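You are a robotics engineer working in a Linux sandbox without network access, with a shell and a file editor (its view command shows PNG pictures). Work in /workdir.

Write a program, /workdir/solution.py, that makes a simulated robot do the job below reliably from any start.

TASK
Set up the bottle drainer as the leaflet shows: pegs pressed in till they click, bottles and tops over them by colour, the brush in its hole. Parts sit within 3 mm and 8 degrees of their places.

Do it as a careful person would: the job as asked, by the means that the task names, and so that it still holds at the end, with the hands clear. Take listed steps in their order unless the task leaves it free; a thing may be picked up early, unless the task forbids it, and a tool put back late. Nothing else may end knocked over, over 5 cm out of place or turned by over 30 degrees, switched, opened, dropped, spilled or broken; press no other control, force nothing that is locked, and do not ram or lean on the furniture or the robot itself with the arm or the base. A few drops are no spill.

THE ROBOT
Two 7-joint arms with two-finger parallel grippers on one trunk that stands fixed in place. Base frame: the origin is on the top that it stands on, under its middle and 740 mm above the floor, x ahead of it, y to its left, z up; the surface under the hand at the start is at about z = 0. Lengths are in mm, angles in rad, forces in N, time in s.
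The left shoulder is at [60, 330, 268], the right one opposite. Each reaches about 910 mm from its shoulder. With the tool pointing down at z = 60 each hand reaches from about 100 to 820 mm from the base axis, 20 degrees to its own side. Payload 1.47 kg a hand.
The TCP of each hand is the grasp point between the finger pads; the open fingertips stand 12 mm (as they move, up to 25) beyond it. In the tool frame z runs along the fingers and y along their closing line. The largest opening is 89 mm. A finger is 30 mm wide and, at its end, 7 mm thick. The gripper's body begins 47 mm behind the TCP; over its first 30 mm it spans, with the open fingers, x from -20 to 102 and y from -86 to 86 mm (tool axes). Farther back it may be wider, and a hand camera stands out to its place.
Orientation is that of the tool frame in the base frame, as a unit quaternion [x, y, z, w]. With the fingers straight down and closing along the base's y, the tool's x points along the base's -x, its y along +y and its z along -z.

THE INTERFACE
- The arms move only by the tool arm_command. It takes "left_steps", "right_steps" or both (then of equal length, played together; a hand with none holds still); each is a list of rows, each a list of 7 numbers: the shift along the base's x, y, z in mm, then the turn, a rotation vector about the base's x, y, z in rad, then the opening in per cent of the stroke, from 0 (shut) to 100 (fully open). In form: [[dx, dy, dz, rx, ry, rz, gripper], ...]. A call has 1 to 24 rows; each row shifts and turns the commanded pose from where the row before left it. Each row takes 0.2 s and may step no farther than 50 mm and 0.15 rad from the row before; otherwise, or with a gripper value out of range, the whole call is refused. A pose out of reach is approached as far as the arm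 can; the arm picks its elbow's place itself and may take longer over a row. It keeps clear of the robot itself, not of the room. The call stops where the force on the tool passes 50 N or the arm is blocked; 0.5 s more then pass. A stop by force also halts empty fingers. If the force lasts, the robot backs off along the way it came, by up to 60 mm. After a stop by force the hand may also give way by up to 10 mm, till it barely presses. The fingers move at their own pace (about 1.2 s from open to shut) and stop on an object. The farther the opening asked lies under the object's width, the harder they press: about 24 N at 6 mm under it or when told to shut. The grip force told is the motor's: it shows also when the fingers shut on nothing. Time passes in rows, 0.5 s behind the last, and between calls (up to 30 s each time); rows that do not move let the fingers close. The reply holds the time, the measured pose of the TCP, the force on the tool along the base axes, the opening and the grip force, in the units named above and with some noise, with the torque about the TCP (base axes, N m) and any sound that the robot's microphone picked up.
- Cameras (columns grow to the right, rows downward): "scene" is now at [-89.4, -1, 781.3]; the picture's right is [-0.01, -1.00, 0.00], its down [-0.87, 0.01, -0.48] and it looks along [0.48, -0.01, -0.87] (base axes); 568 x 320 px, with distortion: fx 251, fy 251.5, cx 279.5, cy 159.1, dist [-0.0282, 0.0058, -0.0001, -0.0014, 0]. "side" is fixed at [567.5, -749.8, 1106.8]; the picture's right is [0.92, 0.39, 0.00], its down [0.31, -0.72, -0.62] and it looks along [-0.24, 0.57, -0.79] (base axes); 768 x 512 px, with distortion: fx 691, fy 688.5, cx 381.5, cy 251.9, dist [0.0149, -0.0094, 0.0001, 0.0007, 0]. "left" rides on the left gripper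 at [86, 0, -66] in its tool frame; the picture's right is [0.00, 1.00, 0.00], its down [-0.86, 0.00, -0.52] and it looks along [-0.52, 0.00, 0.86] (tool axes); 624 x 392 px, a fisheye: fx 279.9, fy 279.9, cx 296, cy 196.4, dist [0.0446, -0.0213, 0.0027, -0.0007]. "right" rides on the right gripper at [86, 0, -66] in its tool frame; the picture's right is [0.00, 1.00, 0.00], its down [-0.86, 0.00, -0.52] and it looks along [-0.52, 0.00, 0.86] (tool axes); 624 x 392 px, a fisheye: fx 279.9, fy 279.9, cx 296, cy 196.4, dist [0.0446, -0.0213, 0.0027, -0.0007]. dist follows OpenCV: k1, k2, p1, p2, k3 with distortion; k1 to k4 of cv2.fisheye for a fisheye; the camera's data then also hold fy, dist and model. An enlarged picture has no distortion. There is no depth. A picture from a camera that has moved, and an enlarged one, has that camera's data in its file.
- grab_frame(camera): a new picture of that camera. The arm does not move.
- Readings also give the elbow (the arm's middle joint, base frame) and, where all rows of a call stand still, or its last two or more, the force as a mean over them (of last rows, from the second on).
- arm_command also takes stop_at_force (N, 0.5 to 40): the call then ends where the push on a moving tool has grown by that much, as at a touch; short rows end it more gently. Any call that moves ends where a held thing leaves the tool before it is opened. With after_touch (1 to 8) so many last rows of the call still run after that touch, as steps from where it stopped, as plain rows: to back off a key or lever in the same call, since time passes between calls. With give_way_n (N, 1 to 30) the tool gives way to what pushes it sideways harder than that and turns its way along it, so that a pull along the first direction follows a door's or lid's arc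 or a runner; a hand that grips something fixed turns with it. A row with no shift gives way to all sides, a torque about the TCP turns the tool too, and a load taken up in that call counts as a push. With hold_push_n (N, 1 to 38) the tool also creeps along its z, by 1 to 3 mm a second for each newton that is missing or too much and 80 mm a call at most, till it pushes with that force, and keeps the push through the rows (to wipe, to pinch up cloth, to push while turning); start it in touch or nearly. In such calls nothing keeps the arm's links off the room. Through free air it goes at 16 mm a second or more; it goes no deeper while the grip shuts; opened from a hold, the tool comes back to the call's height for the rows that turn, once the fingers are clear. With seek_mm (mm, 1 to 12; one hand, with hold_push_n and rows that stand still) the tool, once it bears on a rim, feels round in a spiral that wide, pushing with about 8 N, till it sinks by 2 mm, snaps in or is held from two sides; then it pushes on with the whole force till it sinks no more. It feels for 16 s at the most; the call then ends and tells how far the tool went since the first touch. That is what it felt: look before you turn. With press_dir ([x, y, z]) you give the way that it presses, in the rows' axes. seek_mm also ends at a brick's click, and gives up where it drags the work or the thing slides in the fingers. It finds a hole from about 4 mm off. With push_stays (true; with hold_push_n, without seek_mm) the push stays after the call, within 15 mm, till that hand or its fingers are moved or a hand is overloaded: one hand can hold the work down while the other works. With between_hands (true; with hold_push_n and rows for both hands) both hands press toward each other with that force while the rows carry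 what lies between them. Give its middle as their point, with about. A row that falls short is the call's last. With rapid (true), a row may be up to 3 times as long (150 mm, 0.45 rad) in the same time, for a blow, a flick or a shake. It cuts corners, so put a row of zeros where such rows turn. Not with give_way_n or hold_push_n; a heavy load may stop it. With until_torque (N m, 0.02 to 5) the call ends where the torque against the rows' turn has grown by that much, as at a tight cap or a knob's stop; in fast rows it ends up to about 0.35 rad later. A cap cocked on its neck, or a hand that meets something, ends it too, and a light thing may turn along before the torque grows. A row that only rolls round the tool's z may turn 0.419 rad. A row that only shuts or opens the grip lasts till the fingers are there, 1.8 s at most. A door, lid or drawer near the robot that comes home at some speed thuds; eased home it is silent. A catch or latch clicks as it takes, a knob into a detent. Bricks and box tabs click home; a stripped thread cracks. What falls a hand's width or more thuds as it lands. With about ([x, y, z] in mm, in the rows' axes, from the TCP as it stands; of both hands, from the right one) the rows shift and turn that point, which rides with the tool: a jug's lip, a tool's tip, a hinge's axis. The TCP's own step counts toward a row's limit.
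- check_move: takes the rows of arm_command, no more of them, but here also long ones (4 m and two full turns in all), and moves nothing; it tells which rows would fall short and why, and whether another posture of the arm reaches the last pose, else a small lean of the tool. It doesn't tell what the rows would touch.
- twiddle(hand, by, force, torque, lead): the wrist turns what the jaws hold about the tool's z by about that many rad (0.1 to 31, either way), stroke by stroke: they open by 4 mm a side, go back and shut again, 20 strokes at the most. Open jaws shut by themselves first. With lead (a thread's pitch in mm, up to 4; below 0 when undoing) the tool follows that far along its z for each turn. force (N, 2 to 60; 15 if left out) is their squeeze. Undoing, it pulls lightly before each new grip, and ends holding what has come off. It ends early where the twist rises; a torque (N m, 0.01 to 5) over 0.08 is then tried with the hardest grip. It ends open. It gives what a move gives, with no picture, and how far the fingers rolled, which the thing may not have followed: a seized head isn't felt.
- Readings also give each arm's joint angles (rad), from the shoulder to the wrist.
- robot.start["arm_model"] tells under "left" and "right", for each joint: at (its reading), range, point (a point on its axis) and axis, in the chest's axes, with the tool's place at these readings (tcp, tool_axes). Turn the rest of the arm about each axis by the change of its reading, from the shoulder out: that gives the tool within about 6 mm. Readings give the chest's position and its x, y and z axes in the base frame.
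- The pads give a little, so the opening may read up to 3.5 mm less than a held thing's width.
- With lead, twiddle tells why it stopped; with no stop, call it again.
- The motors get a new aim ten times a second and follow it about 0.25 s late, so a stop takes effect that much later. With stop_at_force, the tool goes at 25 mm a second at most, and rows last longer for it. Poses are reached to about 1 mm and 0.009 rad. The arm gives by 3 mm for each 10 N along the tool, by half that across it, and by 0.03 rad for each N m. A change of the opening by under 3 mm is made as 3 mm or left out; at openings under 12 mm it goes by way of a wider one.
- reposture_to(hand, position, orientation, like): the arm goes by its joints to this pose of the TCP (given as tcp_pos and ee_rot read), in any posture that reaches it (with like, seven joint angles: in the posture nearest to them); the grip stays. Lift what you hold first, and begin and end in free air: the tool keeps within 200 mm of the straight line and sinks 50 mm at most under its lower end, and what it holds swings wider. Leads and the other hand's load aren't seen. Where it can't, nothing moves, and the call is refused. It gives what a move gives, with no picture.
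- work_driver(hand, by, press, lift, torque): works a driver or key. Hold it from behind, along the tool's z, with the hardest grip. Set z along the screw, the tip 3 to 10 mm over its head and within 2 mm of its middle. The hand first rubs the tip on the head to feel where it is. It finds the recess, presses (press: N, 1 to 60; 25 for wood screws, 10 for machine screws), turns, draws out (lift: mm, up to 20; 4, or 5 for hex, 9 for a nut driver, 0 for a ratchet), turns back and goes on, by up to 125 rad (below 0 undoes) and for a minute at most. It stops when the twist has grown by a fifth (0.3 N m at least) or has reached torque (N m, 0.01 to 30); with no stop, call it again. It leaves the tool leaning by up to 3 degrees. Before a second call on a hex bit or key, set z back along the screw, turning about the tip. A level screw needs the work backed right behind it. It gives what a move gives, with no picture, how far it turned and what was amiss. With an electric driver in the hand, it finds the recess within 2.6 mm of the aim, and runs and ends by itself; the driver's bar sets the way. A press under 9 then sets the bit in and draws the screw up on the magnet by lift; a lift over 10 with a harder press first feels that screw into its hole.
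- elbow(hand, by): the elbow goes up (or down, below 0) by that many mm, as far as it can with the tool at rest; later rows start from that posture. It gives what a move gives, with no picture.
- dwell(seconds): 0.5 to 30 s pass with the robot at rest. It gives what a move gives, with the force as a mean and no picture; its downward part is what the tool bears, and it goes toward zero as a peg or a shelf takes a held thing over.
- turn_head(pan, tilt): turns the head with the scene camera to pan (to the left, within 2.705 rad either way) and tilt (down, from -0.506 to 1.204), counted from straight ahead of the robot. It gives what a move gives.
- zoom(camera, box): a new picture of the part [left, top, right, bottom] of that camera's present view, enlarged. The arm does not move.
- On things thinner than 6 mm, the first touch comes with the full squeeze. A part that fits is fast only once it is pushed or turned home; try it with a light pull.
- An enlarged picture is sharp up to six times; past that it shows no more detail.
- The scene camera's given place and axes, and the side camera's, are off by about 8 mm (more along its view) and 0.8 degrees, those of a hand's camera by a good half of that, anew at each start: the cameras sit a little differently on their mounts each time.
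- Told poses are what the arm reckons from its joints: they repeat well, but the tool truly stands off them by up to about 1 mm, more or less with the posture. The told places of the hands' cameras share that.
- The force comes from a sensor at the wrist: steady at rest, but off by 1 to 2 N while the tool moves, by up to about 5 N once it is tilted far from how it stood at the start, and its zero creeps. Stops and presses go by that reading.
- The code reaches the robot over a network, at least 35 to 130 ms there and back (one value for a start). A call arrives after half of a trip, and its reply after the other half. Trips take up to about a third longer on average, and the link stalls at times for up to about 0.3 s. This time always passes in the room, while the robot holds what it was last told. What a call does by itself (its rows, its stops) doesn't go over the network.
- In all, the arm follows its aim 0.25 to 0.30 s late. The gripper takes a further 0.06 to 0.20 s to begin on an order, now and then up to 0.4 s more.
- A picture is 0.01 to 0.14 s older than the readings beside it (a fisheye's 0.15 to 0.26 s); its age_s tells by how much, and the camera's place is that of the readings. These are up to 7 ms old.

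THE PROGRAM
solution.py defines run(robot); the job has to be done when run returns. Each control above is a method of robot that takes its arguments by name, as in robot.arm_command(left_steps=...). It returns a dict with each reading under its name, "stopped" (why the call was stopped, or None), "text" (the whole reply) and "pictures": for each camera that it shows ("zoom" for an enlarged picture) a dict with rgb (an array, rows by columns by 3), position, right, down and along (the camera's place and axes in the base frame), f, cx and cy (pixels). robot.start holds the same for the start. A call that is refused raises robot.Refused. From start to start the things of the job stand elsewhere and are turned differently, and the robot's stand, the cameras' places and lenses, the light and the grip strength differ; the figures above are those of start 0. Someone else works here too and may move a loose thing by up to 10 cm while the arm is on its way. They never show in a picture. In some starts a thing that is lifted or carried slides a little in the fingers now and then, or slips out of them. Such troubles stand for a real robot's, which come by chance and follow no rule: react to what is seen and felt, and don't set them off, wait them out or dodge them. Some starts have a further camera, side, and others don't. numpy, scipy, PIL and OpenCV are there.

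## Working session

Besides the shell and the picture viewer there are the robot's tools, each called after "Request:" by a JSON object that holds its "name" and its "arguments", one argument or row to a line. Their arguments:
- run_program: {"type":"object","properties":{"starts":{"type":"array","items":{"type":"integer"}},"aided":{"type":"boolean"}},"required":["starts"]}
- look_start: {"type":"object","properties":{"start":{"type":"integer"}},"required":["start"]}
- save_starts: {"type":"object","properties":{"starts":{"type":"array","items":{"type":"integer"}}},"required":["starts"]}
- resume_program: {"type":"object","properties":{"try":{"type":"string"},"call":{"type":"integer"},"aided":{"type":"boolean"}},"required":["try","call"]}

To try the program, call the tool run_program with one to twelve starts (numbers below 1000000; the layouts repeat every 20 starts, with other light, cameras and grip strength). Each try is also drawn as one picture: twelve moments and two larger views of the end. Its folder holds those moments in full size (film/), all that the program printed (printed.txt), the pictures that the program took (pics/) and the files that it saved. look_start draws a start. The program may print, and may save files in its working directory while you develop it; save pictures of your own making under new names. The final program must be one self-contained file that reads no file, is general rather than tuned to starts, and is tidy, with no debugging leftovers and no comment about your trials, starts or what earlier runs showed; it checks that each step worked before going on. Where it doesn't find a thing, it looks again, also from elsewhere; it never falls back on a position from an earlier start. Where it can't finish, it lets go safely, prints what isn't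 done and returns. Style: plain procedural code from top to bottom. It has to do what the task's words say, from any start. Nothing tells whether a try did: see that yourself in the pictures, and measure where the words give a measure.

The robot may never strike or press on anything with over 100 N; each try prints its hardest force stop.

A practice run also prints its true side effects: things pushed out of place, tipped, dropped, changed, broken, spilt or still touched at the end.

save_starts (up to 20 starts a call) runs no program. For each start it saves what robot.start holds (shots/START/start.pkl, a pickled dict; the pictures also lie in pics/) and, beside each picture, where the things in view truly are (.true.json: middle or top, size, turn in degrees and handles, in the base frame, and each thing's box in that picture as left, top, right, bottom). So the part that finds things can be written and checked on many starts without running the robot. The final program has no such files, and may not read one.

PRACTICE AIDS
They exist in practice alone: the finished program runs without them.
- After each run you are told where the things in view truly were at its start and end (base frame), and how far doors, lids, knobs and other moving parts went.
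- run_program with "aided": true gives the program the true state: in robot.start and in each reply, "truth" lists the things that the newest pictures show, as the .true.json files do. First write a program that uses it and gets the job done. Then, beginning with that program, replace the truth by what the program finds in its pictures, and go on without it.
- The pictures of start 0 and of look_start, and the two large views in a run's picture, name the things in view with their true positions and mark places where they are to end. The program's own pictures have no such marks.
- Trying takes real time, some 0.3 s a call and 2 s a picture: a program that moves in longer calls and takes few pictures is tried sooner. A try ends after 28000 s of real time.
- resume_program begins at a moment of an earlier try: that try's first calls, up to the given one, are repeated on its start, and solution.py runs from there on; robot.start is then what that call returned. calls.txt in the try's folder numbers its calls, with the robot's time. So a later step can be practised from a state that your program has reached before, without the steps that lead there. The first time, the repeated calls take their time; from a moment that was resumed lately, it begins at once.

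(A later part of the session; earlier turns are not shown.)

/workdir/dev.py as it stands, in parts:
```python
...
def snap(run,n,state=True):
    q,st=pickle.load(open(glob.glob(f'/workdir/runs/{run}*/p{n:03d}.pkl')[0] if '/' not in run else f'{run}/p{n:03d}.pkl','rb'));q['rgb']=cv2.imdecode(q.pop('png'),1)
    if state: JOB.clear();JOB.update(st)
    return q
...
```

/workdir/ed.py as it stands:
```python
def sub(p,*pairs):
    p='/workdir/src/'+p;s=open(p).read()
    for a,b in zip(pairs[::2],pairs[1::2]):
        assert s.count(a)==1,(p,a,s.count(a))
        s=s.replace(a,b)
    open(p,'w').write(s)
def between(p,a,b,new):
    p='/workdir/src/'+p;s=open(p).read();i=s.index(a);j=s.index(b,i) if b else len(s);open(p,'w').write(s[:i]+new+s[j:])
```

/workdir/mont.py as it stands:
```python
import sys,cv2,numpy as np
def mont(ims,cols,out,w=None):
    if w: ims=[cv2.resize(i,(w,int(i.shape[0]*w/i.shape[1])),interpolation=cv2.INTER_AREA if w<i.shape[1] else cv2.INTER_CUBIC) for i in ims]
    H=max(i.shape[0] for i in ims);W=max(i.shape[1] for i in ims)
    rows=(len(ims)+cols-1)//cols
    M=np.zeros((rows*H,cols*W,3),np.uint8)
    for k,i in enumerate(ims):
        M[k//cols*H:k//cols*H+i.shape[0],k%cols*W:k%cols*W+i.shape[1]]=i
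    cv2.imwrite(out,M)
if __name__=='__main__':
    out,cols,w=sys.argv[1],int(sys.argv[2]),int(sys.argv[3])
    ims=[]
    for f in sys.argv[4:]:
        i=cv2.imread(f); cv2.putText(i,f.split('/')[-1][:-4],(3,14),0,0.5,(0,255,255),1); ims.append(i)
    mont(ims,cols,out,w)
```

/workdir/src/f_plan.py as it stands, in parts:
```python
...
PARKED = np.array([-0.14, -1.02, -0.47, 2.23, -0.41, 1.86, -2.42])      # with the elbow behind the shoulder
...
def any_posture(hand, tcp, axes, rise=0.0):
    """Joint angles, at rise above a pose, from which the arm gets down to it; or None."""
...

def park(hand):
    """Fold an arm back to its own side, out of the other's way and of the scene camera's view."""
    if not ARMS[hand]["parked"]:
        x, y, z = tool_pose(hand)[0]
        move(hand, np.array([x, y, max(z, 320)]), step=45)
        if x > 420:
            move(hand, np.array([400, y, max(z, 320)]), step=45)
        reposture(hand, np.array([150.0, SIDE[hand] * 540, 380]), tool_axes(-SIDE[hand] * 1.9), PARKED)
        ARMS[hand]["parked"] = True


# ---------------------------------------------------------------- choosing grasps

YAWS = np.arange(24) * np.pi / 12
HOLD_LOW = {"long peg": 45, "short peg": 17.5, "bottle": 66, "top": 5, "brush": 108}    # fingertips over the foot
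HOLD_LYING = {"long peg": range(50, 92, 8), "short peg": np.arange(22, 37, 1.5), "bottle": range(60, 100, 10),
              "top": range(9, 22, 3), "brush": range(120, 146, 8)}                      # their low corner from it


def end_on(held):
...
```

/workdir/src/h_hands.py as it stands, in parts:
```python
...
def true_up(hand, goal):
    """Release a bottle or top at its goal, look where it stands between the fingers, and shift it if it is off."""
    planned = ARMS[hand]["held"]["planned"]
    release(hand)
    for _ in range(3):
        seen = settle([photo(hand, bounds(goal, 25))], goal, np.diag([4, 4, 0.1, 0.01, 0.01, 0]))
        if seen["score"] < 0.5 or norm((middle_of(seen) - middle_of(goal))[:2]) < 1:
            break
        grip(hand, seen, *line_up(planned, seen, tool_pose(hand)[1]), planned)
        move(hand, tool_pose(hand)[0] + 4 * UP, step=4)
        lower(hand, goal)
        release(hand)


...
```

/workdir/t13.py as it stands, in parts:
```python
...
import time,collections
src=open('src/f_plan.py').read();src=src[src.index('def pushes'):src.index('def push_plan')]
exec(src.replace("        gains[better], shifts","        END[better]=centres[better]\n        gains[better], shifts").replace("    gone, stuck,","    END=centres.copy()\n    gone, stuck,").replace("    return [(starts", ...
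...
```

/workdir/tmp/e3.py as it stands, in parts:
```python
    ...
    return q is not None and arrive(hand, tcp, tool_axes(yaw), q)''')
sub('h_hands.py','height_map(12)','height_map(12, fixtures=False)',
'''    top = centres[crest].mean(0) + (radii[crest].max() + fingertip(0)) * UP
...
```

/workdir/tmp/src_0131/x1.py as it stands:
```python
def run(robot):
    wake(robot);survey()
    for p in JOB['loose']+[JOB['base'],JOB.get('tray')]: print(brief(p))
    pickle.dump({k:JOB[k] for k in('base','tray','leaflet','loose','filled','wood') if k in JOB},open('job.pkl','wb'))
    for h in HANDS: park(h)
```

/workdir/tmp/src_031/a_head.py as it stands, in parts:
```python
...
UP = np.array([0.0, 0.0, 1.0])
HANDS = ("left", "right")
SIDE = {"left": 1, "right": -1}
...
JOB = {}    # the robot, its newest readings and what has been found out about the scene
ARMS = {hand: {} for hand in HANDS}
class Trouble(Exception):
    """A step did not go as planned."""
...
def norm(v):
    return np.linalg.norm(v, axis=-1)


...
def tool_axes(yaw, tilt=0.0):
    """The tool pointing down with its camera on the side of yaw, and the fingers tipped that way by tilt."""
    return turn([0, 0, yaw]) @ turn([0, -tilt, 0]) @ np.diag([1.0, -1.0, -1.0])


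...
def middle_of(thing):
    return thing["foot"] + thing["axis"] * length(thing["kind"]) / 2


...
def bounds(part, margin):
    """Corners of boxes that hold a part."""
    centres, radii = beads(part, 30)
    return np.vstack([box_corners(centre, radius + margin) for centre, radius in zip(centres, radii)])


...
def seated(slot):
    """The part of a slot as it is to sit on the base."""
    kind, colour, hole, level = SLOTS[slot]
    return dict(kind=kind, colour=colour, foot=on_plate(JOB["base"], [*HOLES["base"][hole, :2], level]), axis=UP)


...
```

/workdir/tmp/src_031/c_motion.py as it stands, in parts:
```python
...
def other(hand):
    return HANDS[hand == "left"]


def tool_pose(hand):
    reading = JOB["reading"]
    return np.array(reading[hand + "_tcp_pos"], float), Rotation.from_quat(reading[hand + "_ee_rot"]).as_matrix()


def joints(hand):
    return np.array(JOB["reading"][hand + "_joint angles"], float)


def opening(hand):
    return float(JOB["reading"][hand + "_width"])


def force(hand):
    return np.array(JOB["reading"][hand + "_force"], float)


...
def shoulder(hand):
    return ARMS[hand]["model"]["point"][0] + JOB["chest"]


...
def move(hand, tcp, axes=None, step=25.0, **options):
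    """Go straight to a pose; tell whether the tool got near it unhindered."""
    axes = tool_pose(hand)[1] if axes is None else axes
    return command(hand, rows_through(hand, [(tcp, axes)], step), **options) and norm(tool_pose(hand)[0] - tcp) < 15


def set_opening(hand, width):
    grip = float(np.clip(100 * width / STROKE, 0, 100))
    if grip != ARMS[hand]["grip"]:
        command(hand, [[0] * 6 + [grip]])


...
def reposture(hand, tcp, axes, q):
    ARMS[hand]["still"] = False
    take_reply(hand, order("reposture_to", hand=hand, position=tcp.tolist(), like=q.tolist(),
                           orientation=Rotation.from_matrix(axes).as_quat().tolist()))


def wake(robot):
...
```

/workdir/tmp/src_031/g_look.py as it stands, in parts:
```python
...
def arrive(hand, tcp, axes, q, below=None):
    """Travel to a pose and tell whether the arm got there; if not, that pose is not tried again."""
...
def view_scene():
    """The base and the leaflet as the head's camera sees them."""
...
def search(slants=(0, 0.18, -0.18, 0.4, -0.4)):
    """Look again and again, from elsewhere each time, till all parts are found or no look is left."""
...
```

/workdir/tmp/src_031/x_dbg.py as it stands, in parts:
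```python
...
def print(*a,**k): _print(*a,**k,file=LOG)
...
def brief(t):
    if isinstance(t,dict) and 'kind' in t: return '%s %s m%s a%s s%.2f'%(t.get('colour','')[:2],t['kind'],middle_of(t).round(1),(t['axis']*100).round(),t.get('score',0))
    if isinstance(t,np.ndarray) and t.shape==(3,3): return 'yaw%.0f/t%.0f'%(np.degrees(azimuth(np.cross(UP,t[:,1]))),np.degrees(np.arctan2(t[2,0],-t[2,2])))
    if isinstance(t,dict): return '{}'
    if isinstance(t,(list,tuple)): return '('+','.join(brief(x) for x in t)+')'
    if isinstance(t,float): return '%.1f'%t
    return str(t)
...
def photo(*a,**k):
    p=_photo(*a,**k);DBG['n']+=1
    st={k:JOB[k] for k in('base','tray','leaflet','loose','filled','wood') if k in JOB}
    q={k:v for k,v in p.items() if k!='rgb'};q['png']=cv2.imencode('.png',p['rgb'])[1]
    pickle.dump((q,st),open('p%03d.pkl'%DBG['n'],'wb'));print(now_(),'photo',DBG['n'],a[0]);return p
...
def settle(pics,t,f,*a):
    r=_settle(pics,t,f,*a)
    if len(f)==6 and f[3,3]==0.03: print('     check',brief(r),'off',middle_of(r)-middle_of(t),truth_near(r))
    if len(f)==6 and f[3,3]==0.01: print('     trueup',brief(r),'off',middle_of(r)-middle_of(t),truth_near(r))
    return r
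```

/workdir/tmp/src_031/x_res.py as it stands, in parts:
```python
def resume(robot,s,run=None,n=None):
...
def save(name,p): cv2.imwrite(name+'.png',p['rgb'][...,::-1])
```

```bash
cd /workdir && sed -n '180,240p' runs/032_start104/log.txt | grep -v "TEXT" | cut -c1-230; sed -n '470,479p' runs/032_start104/calls.txt | cut -c1-250
```

```text
     trueup pi bottle m[353.7 116.5  80.1] a[ -0.   0. 100.] s0.91 off [0.2 5.8 0.1] 
  608 #420 descend (right,[353.5 116.5 115.5],yaw0/t0) -> True
  610 #421 grip (right,pi bottle m[353.7 116.5  80.1] a[ -0.   0. 100.] s0.91,[353.5 116.5 115.5],yaw0/t0, bottle m[ 0.   0.  35.4] a[   0.    0. -100.] s0.00) -> None
  617 #427 descend (right,[353.9 110.7 119.1],yaw0/t0,[-0.5  0.  88.1]) -> True
  617 #428   ! None stopped in row 10 (right hand): the force on the tool changed by as much as was asked; the [353.6 111.3 111. ] [0.3 0.  1.4]
  620 #429 lower (right,pi bottle m[353.5 110.7  80. ] a[  0.   0. 100.] s0.00) -> -4.1
  621 #430 release (right) -> pi bottle m[353.2 111.5  75.9] a[  0.  -0. 100.] s0.00
  621 #431 photo 47 right
     trueup pi bottle m[352.5 116.7  80. ] a[ -0.   1. 100.] s0.89 off [-1.  6.  0.] 
  627 #435 descend (right,[352.5 117.  115.5],yaw0/t-0) -> True
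  629 #436 grip (right,pi bottle m[352.5 116.7  80. ] a[ -0.   1. 100.] s0.89,[352.5 117.  115.5],yaw0/t-0, bottle m[ 0.   0.  35.4] a[   0.    0. -100.] s0.00) -> None
  638 #445 descend (right,[353.3 110.7 118.8],yaw0/t0,[-0.1  0.  87.8]) -> True
  640 #448   ! None stopped in row 9 (right hand): the force on the tool changed by as much as was asked; the  [353.3 111.4 111.1] [-0.5 -0.1  1.1]
  644 #449 lower (right,pi bottle m[353.5 110.7  80. ] a[  0.   0. 100.] s0.00) -> -3.7
  645 #450 release (right) -> pi bottle m[353.6 111.2  76.3] a[ -0.   0. 100.] s0.00
  645 #451 photo 48 right
     trueup pi bottle m[352.2 116.7  80. ] a[ -0.   1. 100.] s0.89 off [-1.3  6.   0. ] 
  650 #455 descend (right,[352.2 117.  115.5],yaw0/t0) -> True
  652 #456 grip (right,pi bottle m[352.2 116.7  80. ] a[ -0.   1. 100.] s0.89,[352.2 117.  115.5],yaw0/t0, bottle m[ 0.   0.  35.4] a[   0.    0. -100.] s0.00) -> None
  661 #464 descend (right,[353.3 110.7 119. ],yaw0/t-0,[ 0.5  0.  88. ]) -> True
  665 #470   ! None stopped in row 10 (right hand): the force on the tool changed by as much as was asked; the [353.  111.5 111.3] [ 0.3 -0.1  1.2]
  668 #471 lower (right,pi bottle m[353.5 110.7  80. ] a[  0.   0. 100.] s0.00) -> -3.7
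  670 #472 release (right) -> pi bottle m[353.6 111.4  76.3] a[ -1.   0. 100.] s0.00
  673 #477   ! thud None [281.8  71.6 320.5] [0.3 0.1 1.2]
  683 #479 photo 49 right
  687 #482 photo 50 right
        base m[276.4  23.5   0. ] a[-37. -93.   0.] s0.91
     check pi bottle m[350.5 119.   80.2] a[ -2.   1. 100.] s0.12 off [-0.2  6.7  0.2] 
  687 #482 misplaced ((6)) -> (6)
  687 #482 install (right,6) -> False
  691 #484 reposture (right,[ 150. -540.  380.],yaw109/t0,[-0.1 -1.  -0.5  2.2 -0.4  1.9 -2.4]) -> None
  699 #488 photo 51 left
  704 #491 photo 52 left
  704 #491 look_at ([350.7 112.2   0. ],0) missing [] doubt []
  704 #491 PLAN pi bottle m[279.9   2.8  52.6] a[-94.  34.   1.] s0.95 left cost 1.1 w60 pick ([262.2   9.3  67.7],yaw160/t-37) place ([350.7 127.2  98.9],yaw-90/t52) 
  723 #495 photo 53 left
  727 #498 photo 54 left
  727 #498 close_look (pi bottle m[279.9   2.8  52.6] a[-94.  34.   1.] s0.95,left,[262.2   9.3  67.7],yaw160/t-37,[262.2   9.3 150.5],[ 1.3 -0.4 -0.1  2.8 -1.2  0.5 -1.4]) -> pi bottle m[280.5   2.8  52.9] a[-94.  34.  -1.] s0.88
  739 #507 descend (left,[262.9   9.3  68. ],yaw160/t-37) -> True
  741 #508 grip (left,pi bottle m[280.5   2.8  52.9] a[-94.  34.  -1.] s0.88,[262.9   9.3  68. ],yaw160/t-37, bottle m[-5.8  0.  23.4] a[ 79.  -0. -61.] s0.00) -> None
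  744 #510 take (pi bottle m[279.9   2.8  52.6] a[-94.  34.   1.] s0.95,{}) -> True
  752 #514 photo 55 left
        base m[276.   23.8   0. ] a[-37. -93.   0.] s0.99
  752 #515 photo 56 left
  753 #516 held bottle foot [-48.1  -0.   55. ] -> [-48.6   0.2  56.2] dax [-0.4  0.  -0.5] s0.98  
  765 #524 descend (left,[350.6 128.2 103.6],yaw-90/t53,[-48.6   0.2  56.2]) -> True
  770 #530   ! None stopped in row 7 (left hand): the force on the tool changed by as much as was asked; the c [350.4 127.7  98.4] [ 0.8 -0.3  0.5]
  773 #531 lower (left,pi bottle m[350.3 112.4  80. ] a[  0.   0. 100.] s0.00,False) -> -1.2
  774 #532 release (left) -> pi bottle m[350.2 111.9  78.7] a[ -0.  -0. 100.] s0.00
  774 #533 photo 57 left
     trueup pi bottle m[350.5 111.8  80. ] a[  0.  -0. 100.] s0.96 off [ 0.1 -0.7  0. ] 
  782 #539 photo 58 left
  795 #544 photo 59 left
        base m[275.9  23.4   0. ] a[-37. -93.   0.] s0.88
     check pi bottle m[350.1 111.7  79.4] a[  1.   0. 100.] s0.95 off [-0.1 -0.5 -0.6] 
  795 #544 misplaced ((6)) -> ()
  795 #544 install (left,6) -> True
470 667.4 s arm_command
471 668.5 s dwell
472 669.7 s arm_command
473 670.9 s arm_command
474 671.8 s arm_command
475 673.2 s arm_command
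476 673.4 s check_move
477 678.8 s arm_command
478 682.6 s arm_command
479 682.7 s zoom
```

```bash
cd /workdir && sed -n '166,180p' runs/032_start104/log.txt | grep -v TEXT | cut -c1-200; cat > tmp/t3.py <<'E'
from dev import *
fs=[]
for n in (44,45,46,47,48,49):
    p=snap('runs/032_start104',n);cv2.imwrite('tmp/a%d.png'%n,p['rgb'][...,::-1]);fs.append('tmp/a%d.png'%n)
E
./py tmp/t3.py; ./py mont.py tmp/m.png 3 480 tmp/a4[4-9].png
```

```text
  561 #387 close_look (pi bottle m[ 289.7 -304.7   57.2] a[ -0.   0. 100.] s0.94,right,[ 289.6 -304.7   92.7],yaw-0/t0,[ 289.6 -304.7  159.2],[ 0.1 -0.8  0.   2.9  0.   1.1  0.1]) -> pi bottle m[ 290.
  573 #396 descend (right,[ 290.  -304.2   92.5],yaw-0/t0) -> True
  575 #397 grip (right,pi bottle m[ 290.1 -304.2   57.1] a[ -1.   0. 100.] s0.95,[ 290.  -304.2   92.5],yaw-0/t0, bottle m[ 0.   0.  35.4] a[   0.    0. -100.] s0.00) -> None
  578 #399 take (pi bottle m[ 289.7 -304.7   57.2] a[ -0.   0. 100.] s0.94,{}) -> True
  585 #403 photo 44 right
        base m[278.  23.   0.] a[-38. -92.   0.] s0.93
  585 #404 photo 45 right
  586 #405 held bottle foot [-0.2  0.  88.2] -> [-1.6  0.2 84.5] dax [ 0.4  0.  -0. ] s0.90  
  599 #413 descend (right,[355.2 110.9 115.5],yaw0/t-0,[-1.6  0.2 84.5]) -> True
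  599 #414   ! None stopped in row 6 (right hand): the force on the tool changed by as much as was asked; the  [355.5 110.9 111.1] [ 0.2 -0.2  1.2]
  602 #415 lower (right,pi bottle m[353.5 110.7  80. ] a[  0.   0. 100.] s0.00,False) -> -0.4
  603 #416 release (right) -> pi bottle m[353.7 110.8  79.6] a[  0.  -0. 100.] s0.00
  603 #417 photo 46 right
     trueup pi bottle m[353.7 116.5  80.1] a[ -0.   0. 100.] s0.91 off [0.2 5.8 0.1] 
```

View /workdir/tmp/m.png

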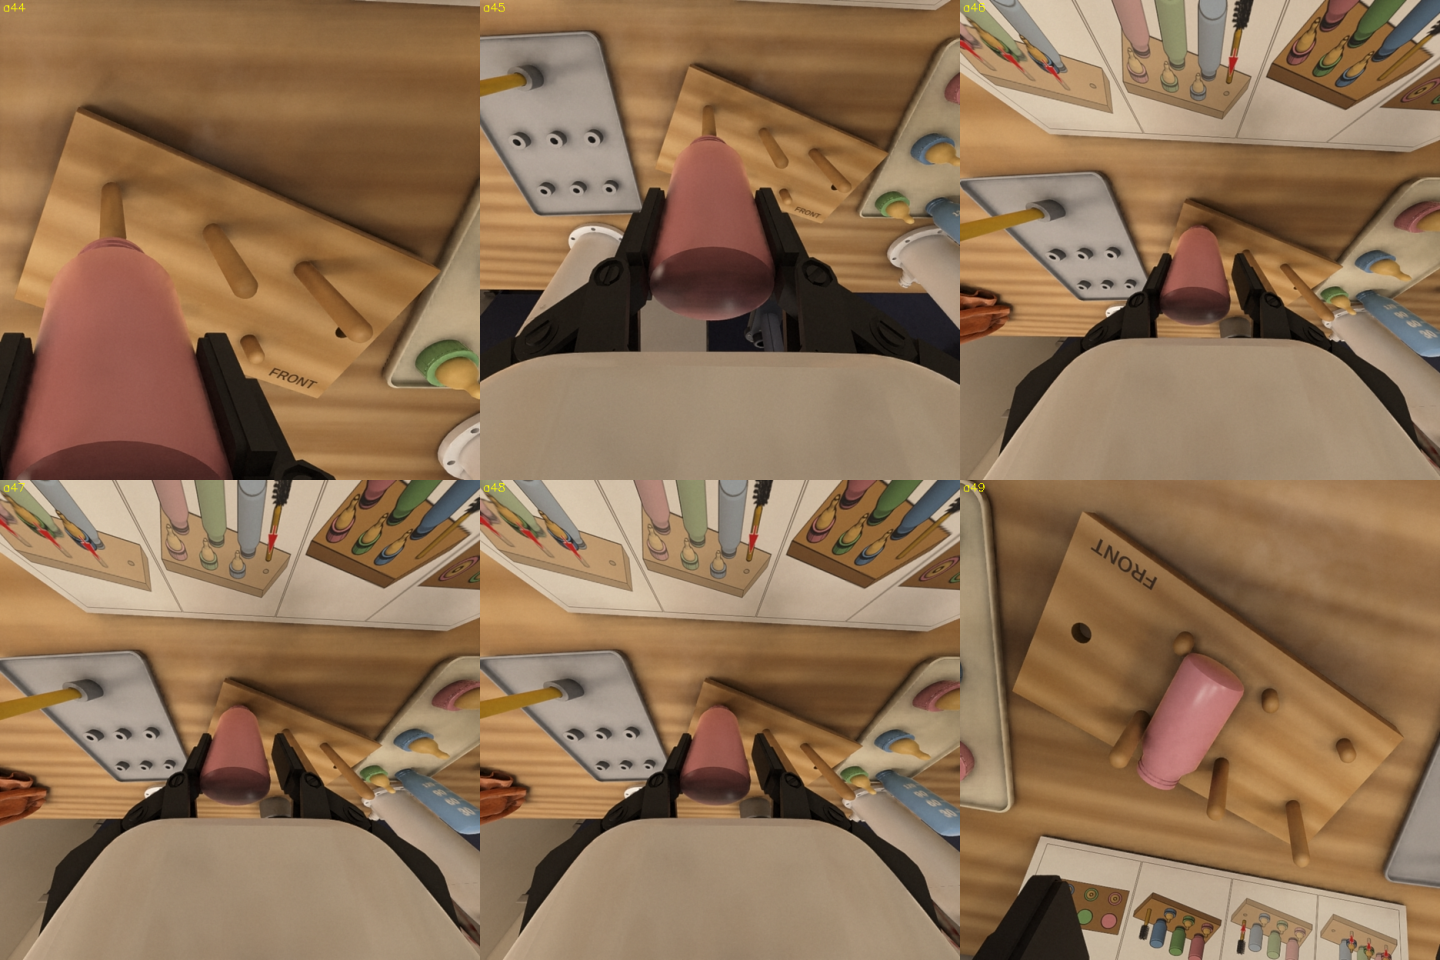

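```bash
cd /workdir && cat > tmp/t3.py <<'E'
import re,glob,numpy as np
L=[]
for f in sorted(glob.glob('runs/0[23]*/log.txt')):
    for l in open(f):
        m=re.search(r'trueup (..) (\w+) .* s([\d.]+) off \[([^\]]*)\]',l)
        if m:
            o=np.array(m[4].split(),float);L.append(np.hypot(*o[:2]))
            if L[-1]>2.8: print(f[5:-8],m[1],m[2],m[3],o)
print(len(L),np.histogram(L,[0,1,2,3,4,5,99])[0])
for f in sorted(glob.glob('runs/0[23]*/log.txt')):
    for l in open(f):
        m=re.search(r'held (.*) foot \[([^\]]*)\] -> \[([^\]]*)\]',l)
        if m:
            a,b=(np.array(m[i].split(),float) for i in (2,3))
            if np.linalg.norm(a-b)>3 and f[5:8] in('029','032'): print(f[5:-8],m[1],(b-a).round(1))
E
./py tmp/t3.py; grep -l thud runs/02[579]*/log.txt runs/032*/log.txt
```

```text
032_start104 pi bottle 0.91 [0.2 5.8 0.1]
032_start104 pi bottle 0.89 [-1.  6.  0.]
032_start104 pi bottle 0.89 [-1.3  6.   0. ]
032_start107 gr top 0.92 [ 0.9 -3.4 -0. ]
280 [168  89  19   1   0   3]
029_start68 long peg [-0.2  0.2 -5.1]
032_start101 bottle [-1.2  0.1  3.2]
032_start103 brush [-2.   0.5  2.3]
032_start104 bottle [-1.4  0.2 -3.7]
032_start107 long peg [-0.7  0.   3.7]
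032_start110 top [-0.5  0.6  3.8]
runs/029_start68/log.txt
runs/032_start104/log.txt
```

```bash
cd /workdir && cat src/x_res.py src/x1.py; grep -n "calib" runs/032_start104/log.txt; sed -n '413,419p' runs/032_start104/calls.txt
```

```text
def resume(robot,s,run=None,n=None):
    S=pickle.load(open(f'/workdir/shots/{s%20}/start.pkl','rb'))
    class R0: start=dict(S,**{k:v for k,v in robot.start.items() if k not in('pictures',)})
    wake(R0);JOB['robot']=robot
    for h in HANDS: ARMS[h]['grip']=min(100,opening(h)/STROKE*100)
    if run:
        q,st=pickle.load(open(f'/workdir/runs/{run}/p{n:03d}.pkl','rb'));JOB.update(st)
        fx=[l for l in open(f'/workdir/runs/{run}/log.txt') if l.startswith('calib')][:2]
        for h,l in zip(('right','left'),fx):
            v=np.array(l[l.index('['):].replace('[',' ').replace(']',' ').split(),float);ARMS[h]['fix']=v*[1,1,1,.001,.001,.001]
        for h in HANDS: ARMS[h]['parked']=abs(abs(tool_pose(h)[0][1])-690)<5
def save(name,p): cv2.imwrite(name+'.png',p['rgb'][...,::-1])
def run(robot):
    resume(robot,49,'027_start49',79)
    h='right';JOB['filled']=list(range(11));g=seated(11)
    def look(tag):
        p=photo(h,bounds(g,25));r=settle([p],dict(g,lifted=True),np.diag([4,4,0.1,0.01,0.01,0]));save(tag,p)
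        print(tag,'tcp',tool_pose(h)[0],'w',opening(h),force(h),brief(r),'off',r['foot']-g['foot'],[ (t['centre'],t['tilt']) for t in JOB['reading'].get('truth',[]) if 'blue bottle top' in t['name']])
    ARMS[h]['grip']=0
    look('a');set_opening(h,54);look('b');move(h,tool_pose(h)[0]+8*UP,step=8);look('c');move(h,tool_pose(h)[0]+16*UP,step=8);look('d');move(h,tool_pose(h)[0]+60*UP);look('e')
20:calib n 27 std 0.17 [-6.7 -2.   1.3] [5.4 1.5 1.7]
30:calib n 27 std 0.09 [0.7 0.6 2.7] [-5.1  0.6 -6.5]
413 598.6 s arm_command
414 600.4 s arm_command
415 601.5 s dwell
416 602.8 s arm_command
417 602.9 s zoom
418 603.8 s arm_command
419 605.3 s arm_command
```

```bash
cd /workdir && cat > src/x1.py <<'E'
def run(robot):
    resume(robot,104,'032_start104',46)
    h='right';g=seated(6)
    def look(tag):
        p=photo(h,bounds(g,25));r=settle([p],g,np.diag([4,4,0.1,0.01,0.01,0]),10);save(tag,p)
        print(tag,'tcp',tool_pose(h)[0],'w',opening(h),force(h),brief(r),'off',middle_of(r)-middle_of(g),[ (t['centre'],t['tilt']) for t in JOB['reading'].get('truth',[]) if 'pink baby' in t['name']])
    look('a')
    for w in (65,70,75,82): set_opening(h,w);look('w%d'%w)
    move(h,tool_pose(h)[0]+8*UP,step=8);look('c');move(h,tool_pose(h)[0]+16*UP,step=8);look('d')
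E
./build.sh src/x_dbg.py src/x_res.py src/x1.py
```

```text
(no output)
```

Request:
{"name": "resume_program", "arguments": {
  "try": "032_start104",
  "call": 417,
  "aided": true
}}

```text
start 104: the program ran to its end; ended at 613 s after 15 calls; force stops 0; side effects: dryer bottle pink is still touched; picture: runs/033_start104/film.png
truly, at the start (base frame, mm): drainer base middle [279.0, 21.0, 14.0], turned -112.0 degrees; pink baby bottle middle [290.0, -304.0, 57.0], turned -90.0 degrees; pink bottle top middle [378.0, -216.0, 30.0], turned -90.0 degrees; green baby bottle middle [378.0, -304.0, 57.0], turned -90.0 degrees; green bottle top middle [184.0, -206.0, 30.0], turned 178.0 degrees; blue baby bottle middle [175.0, -296.0, 57.0], turned 111.0 degrees; blue bottle top middle [290.0, -216.0, 30.0], turned -90.0 degrees; teat brush middle [387.0, 337.0, 79.0], turned -87.0 degrees; long peg middle [300.0, 389.0, 54.0], turned -87.0 degrees; long peg middle [302.0, 334.0, 54.0], turned -87.0 degrees; long peg middle [305.0, 279.0, 54.0], turned -87.0 degrees; short peg middle [249.0, 354.0, 11.0], turned 102.0 degrees; short peg middle [212.0, 330.0, 24.0], turned -87.0 degrees; short peg middle [215.0, 275.0, 24.0], turned -87.0 degrees; drainer leaflet middle [560.0, 72.0, 133.0], turned -92.0 degrees; grey tray middle [292.0, 333.0, 13.0], turned -87.0 degrees
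truly, at the end (base frame, mm): drainer base middle [276.0, 24.0, 14.0], turned -112.0 degrees; pink baby bottle middle [353.0, 123.0, 114.0], turned -90.0 degrees; pink bottle top middle [378.0, -216.0, 30.0], turned -90.0 degrees; green baby bottle middle [378.0, -304.0, 57.0], turned -90.0 degrees; green bottle top middle [184.0, -206.0, 30.0], turned 178.0 degrees; blue baby bottle middle [175.0, -296.0, 57.0], turned 111.0 degrees; blue bottle top middle [290.0, -216.0, 30.0], turned -90.0 degrees; teat brush middle [387.0, 337.0, 79.0], turned -87.0 degrees; long peg middle [321.0, 38.0, 63.0], turned 152.0 degrees; long peg middle [291.0, -36.0, 63.0], turned -117.0 degrees; long peg middle [351.0, 113.0, 63.0], turned -87.0 degrees; short peg middle [221.0, -8.0, 33.0], turned -168.0 degrees; short peg middle [251.0, 67.0, 33.0], turned -70.0 degrees; short peg middle [280.0, 141.0, 33.0], turned -118.0 degrees; drainer leaflet middle [560.0, 72.0, 133.0], turned -92.0 degrees; grey tray middle [292.0, 333.0, 13.0], turned -87.0 degrees
```

```bash
cd /workdir; grep -vE "photo|TEXT|trueup" runs/033_start104/log.txt | cut -c1-250; ./py mont.py tmp/m.png 4 400 runs/033_start104/{a,w65,w70,w75,w82,c,d}.png
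```

```text
a tcp [355.7 110.9 111.2] w 60.7 [0.1 0.2 0.4] pi bottle m[354.3 116.5  80. ] a[  0.   0. 100.] s0.87 off [0.8 5.8 0. ] [([354.0, 117.0, 83.0], 1)]
w65 tcp [355.7 110.9 111.1] w 64.9 [0.3 0.  0.4] pi bottle m[354.3 118.4  80. ] a[  1.   0. 100.] s0.82 off [ 0.8  7.8 -0. ] [([354.0, 119.0, 83.0], 0)]
w70 tcp [355.7 110.8 111. ] w 69.7 [0.3 0.  0.2] pi bottle m[353.  120.8  80. ] a[  1.   0. 100.] s0.83 off [-0.4 10.1  0. ] [([354.0, 121.0, 85.0], 1)]
w75 tcp [355.7 110.8 110.8] w 74.3 [0.3 0.  0.4] pi bottle m[352.8 121.9  80. ] a[  2.   2. 100.] s0.87 off [-0.6 11.3  0. ] [([354.0, 122.0, 87.0], 2)]
w82 tcp [355.7 110.6 111.4] w 81.7 [ 0.  -0.1  0.3] pi bottle m[349.8 123.3  80. ] a[  1.   3. 100.] s0.74 off [-3.7 12.6 -0. ] [([354.0, 124.0, 91.0], 4)]
c tcp [355.1 110.4 119.1] w 81.7 [-0.3 -0.2  0.5] pi bottle m[347.3 122.9  80. ] a[  1.   2. 100.] s0.68 off [-6.2 12.3  0. ] [([353.0, 124.0, 98.0], 4)]
d tcp [355.1 110.1 135. ] w 81.7 [0.  0.3 0.5] pi bottle m[341.  121.8  80. ] a[  1.   0. 100.] s0.68 off [-12.5  11.1   0. ] [([353.0, 123.0, 114.0], 4)]
```

View /workdir/tmp/m.png

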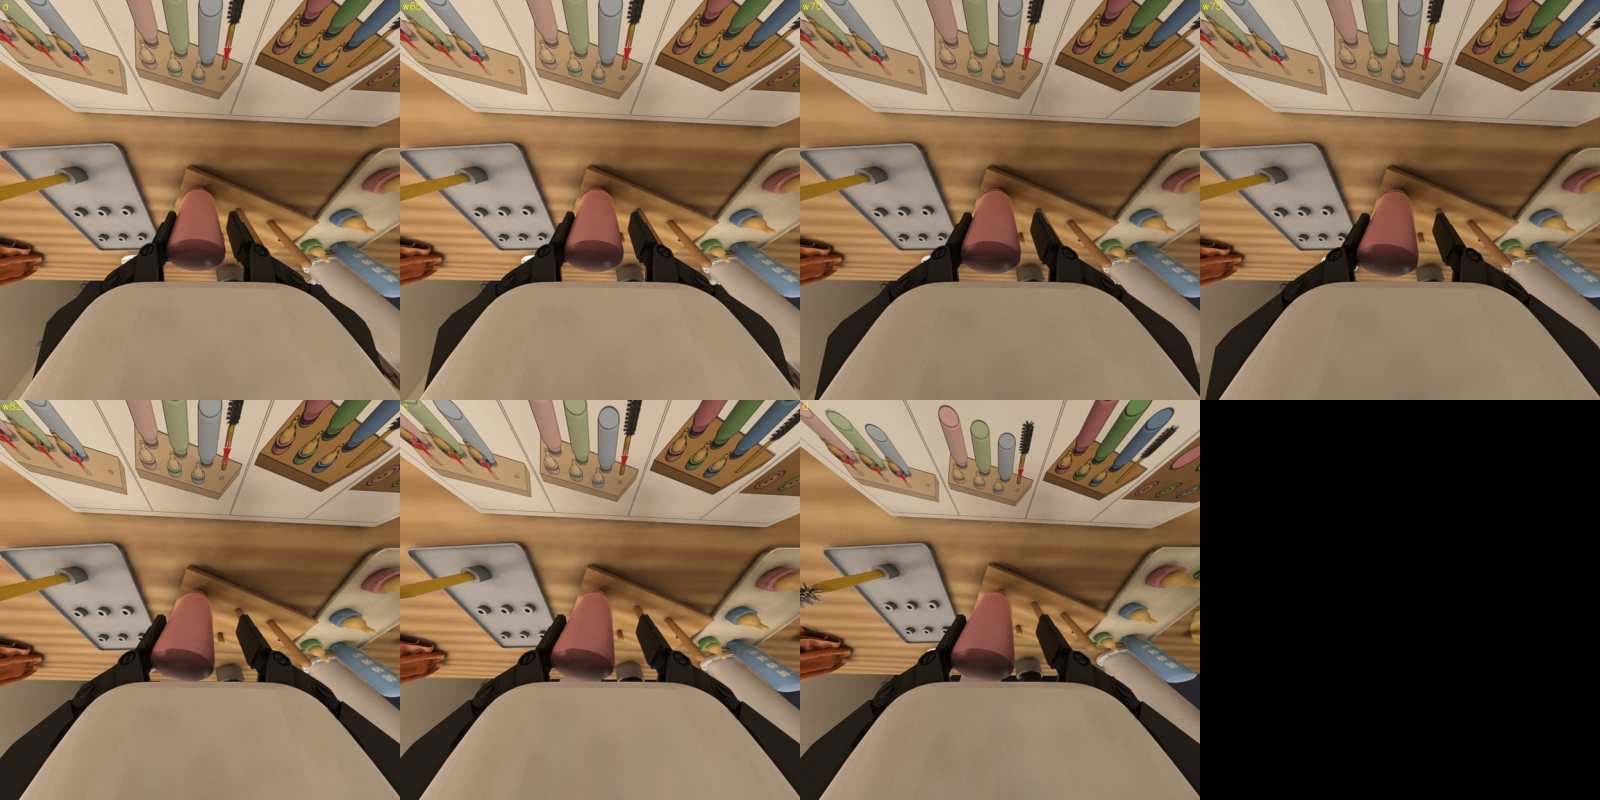

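```bash
cd /workdir; cat > src/x1.py <<'E'
def run(robot):
    resume(robot,104,'032_start104',46)
    h='right';g=seated(6)
    def look(tag):
        p=photo(h,bounds(g,25));save(tag,p)
        print(tag,'tcp',tool_pose(h)[0],'w',opening(h),force(h),[ (t['centre'],t['tilt']) for t in JOB['reading'].get('truth',[]) if 'pink baby' in t['name']])
    t0,ax=tool_pose(h)
    def test(tag):
        move(h,t0+8*UP,ax,step=8);look(tag);move(h,t0,ax,step=8)
    for d in (6,9,12):
        move(h,t0-d*UP,step=2,stop_at_force=4);look('down%d'%d)
    test('afterdown')
    for d in (12,18,24):
        move(h,t0+d*ax[:,0],step=3,stop_at_force=4);look('x%d'%d)
    test('afterx')
E
./build.sh src/x_dbg.py src/x_res.py src/x1.py
```

```text
(no output)
```

Request:
{"name": "resume_program", "arguments": {
  "try": "032_start104",
  "call": 417,
  "aided": true
}}

```text
start 104: the program ran to its end; ended at 624 s after 26 calls; force stops 0; side effects: none; picture: runs/034_start104/film.png
truly, at the start (base frame, mm): drainer base middle [279.0, 21.0, 14.0], turned -112.0 degrees; pink baby bottle middle [290.0, -304.0, 57.0], turned -90.0 degrees; pink bottle top middle [378.0, -216.0, 30.0], turned -90.0 degrees; green baby bottle middle [378.0, -304.0, 57.0], turned -90.0 degrees; green bottle top middle [184.0, -206.0, 30.0], turned 178.0 degrees; blue baby bottle middle [175.0, -296.0, 57.0], turned 111.0 degrees; blue bottle top middle [290.0, -216.0, 30.0], turned -90.0 degrees; teat brush middle [387.0, 337.0, 79.0], turned -87.0 degrees; long peg middle [300.0, 389.0, 54.0], turned -87.0 degrees; long peg middle [302.0, 334.0, 54.0], turned -87.0 degrees; long peg middle [305.0, 279.0, 54.0], turned -87.0 degrees; short peg middle [249.0, 354.0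, 11.0], turned 102.0 degrees; short peg middle [212.0, 330.0, 24.0], turned -87.0 degrees; short peg middle [215.0, 275.0, 24.0], turned -87.0 degrees; drainer leaflet middle [560.0, 72.0, 133.0], turned -92.0 degrees; grey tray middle [292.0, 333.0, 13.0], turned -87.0 degrees
truly, at the end (base frame, mm): drainer base middle [276.0, 24.0, 14.0], turned -112.0 degrees; pink baby bottle middle [354.0, 116.0, 80.0], turned -90.0 degrees; pink bottle top middle [378.0, -216.0, 30.0], turned -90.0 degrees; green baby bottle middle [378.0, -304.0, 57.0], turned -90.0 degrees; green bottle top middle [184.0, -206.0, 30.0], turned 178.0 degrees; blue baby bottle middle [175.0, -296.0, 57.0], turned 111.0 degrees; blue bottle top middle [290.0, -216.0, 30.0], turned -90.0 degrees; teat brush middle [387.0, 337.0, 79.0], turned -87.0 degrees; long peg middle [321.0, 38.0, 63.0], turned 152.0 degrees; long peg middle [291.0, -36.0, 63.0], turned -117.0 degrees; short peg middle [221.0, -8.0, 33.0], turned -168.0 degrees; short peg middle [251.0, 67.0, 33.0], turned -70.0 degrees; short peg middle [280.0, 141.0, 33.0], turned -118.0 degrees; drainer leaflet middle [560.0, 72.0, 133.0], turned -92.0 degrees; grey tray middle [292.0, 333.0, 13.0], turned -87.0 degrees; cream tray middle [290.0, -260.0, 6.0], turned -90.0 degrees
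```

```bash
cd /workdir; grep -vE "photo|TEXT|trueup" runs/034_start104/log.txt | cut -c1-200
```

```text
down6 tcp [355.7 111.2 105.7] w 60.7 [-0.6  0.1  0.8] [([354.0, 117.0, 80.0], 0)]
down9 tcp [354.7 110.  101.3] w 60.7 [0.3 0.  0.9] [([354.0, 116.0, 80.0], 0)]
down12 tcp [355.6 111.7  99.5] w 60.7 [0.  0.3 0.4] [([354.0, 116.0, 80.0], 0)]
afterdown tcp [355.7 110.9 118.9] w 60.7 [ 0.3 -0.1  0.5] [([354.0, 116.0, 80.0], 0)]
x12 tcp [367.2 111.1 111.2] w 60.7 [ 0.3 -0.1  0.7] [([354.0, 116.0, 80.0], 0)]
x18 tcp [373.4 111.2 110.9] w 60.7 [ 0.1 -0.1  0.8] [([354.0, 116.0, 80.0], 0)]
x24 tcp [379.3 111.4 111.1] w 60.7 [ 0.2 -0.1  0.7] [([354.0, 116.0, 80.0], 0)]
afterx tcp [355.6 110.7 118.7] w 60.7 [0.  0.  0.8] [([354.0, 116.0, 80.0], 0)]
```

```bash
cd /workdir && cat > tmp/e.py <<'E'
from ed import *
sub('h_hands.py','''    """Release a bottle or top at its goal, look where it stands between the fingers, and shift it if it is off."""
''','''    """Release a bottle or top at its goal, look where it stands between the fingers, and shift it if it is off.

    One that has gone along with a finger may hang on it, and is wiped off downward first.
    """
''','''        if seen["score"] < 0.5 or norm((middle_of(seen) - middle_of(goal))[:2]) < 1:
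            break
''','''        off = norm((middle_of(seen) - middle_of(goal))[:2])
        if seen["score"] < 0.5 or off < 1:
            break
        if off > 3.5:
            move(hand, tool_pose(hand)[0] - 10 * UP, step=2, stop_at_force=3)
''')
E
./py tmp/e.py; grep -n -B14 -A6 "^While clearing up: reposture" runs/032_start106/log.txt | grep -v "photo\|TEXT" | cut -c1-260; grep -c REFUSED runs/03[12]*/log.txt runs/029*/log.txt | grep -v ":0"
```

```text
412- 1317 #920 fill (12) -> True
415-        base m[277.5 -61.6   0. ] a[100.   8.   0.] s0.95
416-     check pi bottle m[163.1 -34.3  79.9] a[ -0.   1. 100.] s0.88 off [-1.7  0.8 -0.1] 
417-     check gr bottle m[244.3 -27.2  79.3] a[ -0.   1. 100.] s0.92 off [-0.1  1.1 -0.7] 
418-     check bl bottle m[325.4 -21.   79.7] a[ -0.   1. 100.] s0.89 off [ 1.2  0.7 -0.3] 
419-     check pi top m[ 170.6 -110.8   52.2] a[ -0.   0. 100.] s0.88 off [-0.6  0.1 -0.4] 
420-     check gr top m[ 252.1 -104.5   52.4] a[  0.  -1. 100.] s0.84 off [ 1.3 -0.4 -0.2] 
421-     check bl top m[330.8 -97.9  52.6] a[ -1.  -1. 100.] s0.83 off [ 0.2 -0.5  0. ] 
422-     check ye brush m[397.2 -51.1  82. ] a[ -0.   0. 100.] s0.95 off [ 0.3  0.5 -0. ] 
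423- 1327 #926 misplaced ((6,7,8,9,10,11,12)) -> ()
424- 1329 #929 REFUSED reposture_to was refused: it found no way there; nothing moved
425- 1329 #929 reposture (left,[150. 540. 380.],yaw-109/t0,[-0.1 -1.  -0.5  2.2 -0.4  1.9 -2.4]) RAISED reposture_to was refused: it found no way there; nothing moved
426:While clearing up: reposture_to was refused: it found no way there; nothing moved
427-The drainer is set up.
runs/031_start71/log.txt:1
runs/031_start77/log.txt:2
runs/032_start106/log.txt:1
runs/032_start107/log.txt:1
```

View /workdir/runs/032_start106/film.png

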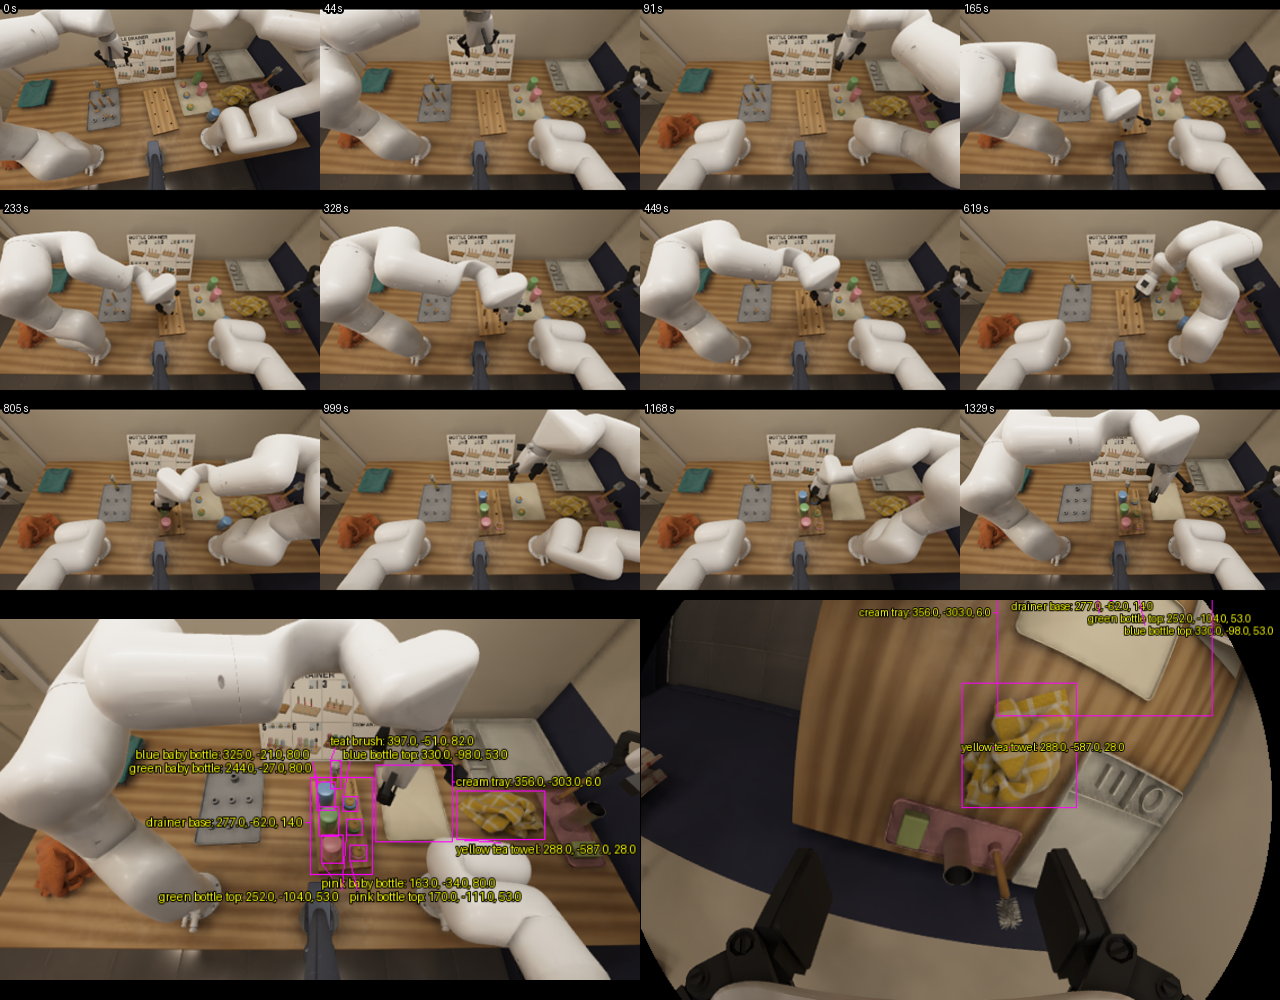

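```bash
cd /workdir && cat > tmp/e.py <<'E'
from ed import *
between('f_plan.py','def park(hand):','''# ---------------------------------------------------------------- choosing grasps''','''def park(hand):
    """Fold an arm back to its own side, out of the other's way and of the scene camera's view."""
    if ARMS[hand]["parked"]:
        return
    x, y, z = tool_pose(hand)[0]
    move(hand, np.array([x, y, max(z, 320)]), step=45)
    if x > 420:
        move(hand, np.array([400, y, max(z, 320)]), step=45)
    for _ in range(4):
        try:
            reposture(hand, np.array([150.0, SIDE[hand] * 540, 380]), tool_axes(-SIDE[hand] * 1.9), PARKED)
            ARMS[hand]["parked"] = True
            return
        except Trouble:
            move(hand, (tool_pose(hand)[0] + [400, SIDE[hand] * 400, 420]) / 2, step=45)
    raise Trouble(f"the {hand} arm does not fold back")


''')
E
./py tmp/e.py; cat > src/x1.py <<'E'
def run(robot):
    wake(robot)
    JOB["base"], JOB["leaflet"] = view_scene()
    r=np.random.default_rng(int(abs(JOB['base']['foot'][0])*100))
    for i in range(70):
        h=HANDS[i%2];p=np.array([r.uniform(120,420),SIDE[h]*r.uniform(-330,200),r.uniform(240,330)]);ax=tool_axes(r.uniform(-3.2,3.2),r.choice([0,0,0.5,-0.5,0.9]))
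        q=any_posture(h,p,ax)
        if q is None or norm((p-shoulder(other(h)))[:2])<200: continue
        JOB['barred']=[]
        ok=arrive(h,p,ax,q);print('AT',h,p,brief(ax),ok)
        try: park(h)
        except Trouble as e: print('PARKFAIL',e,joints(h))
E
./build.sh src/x_dbg.py src/x1.py
```

```text
(no output)
```

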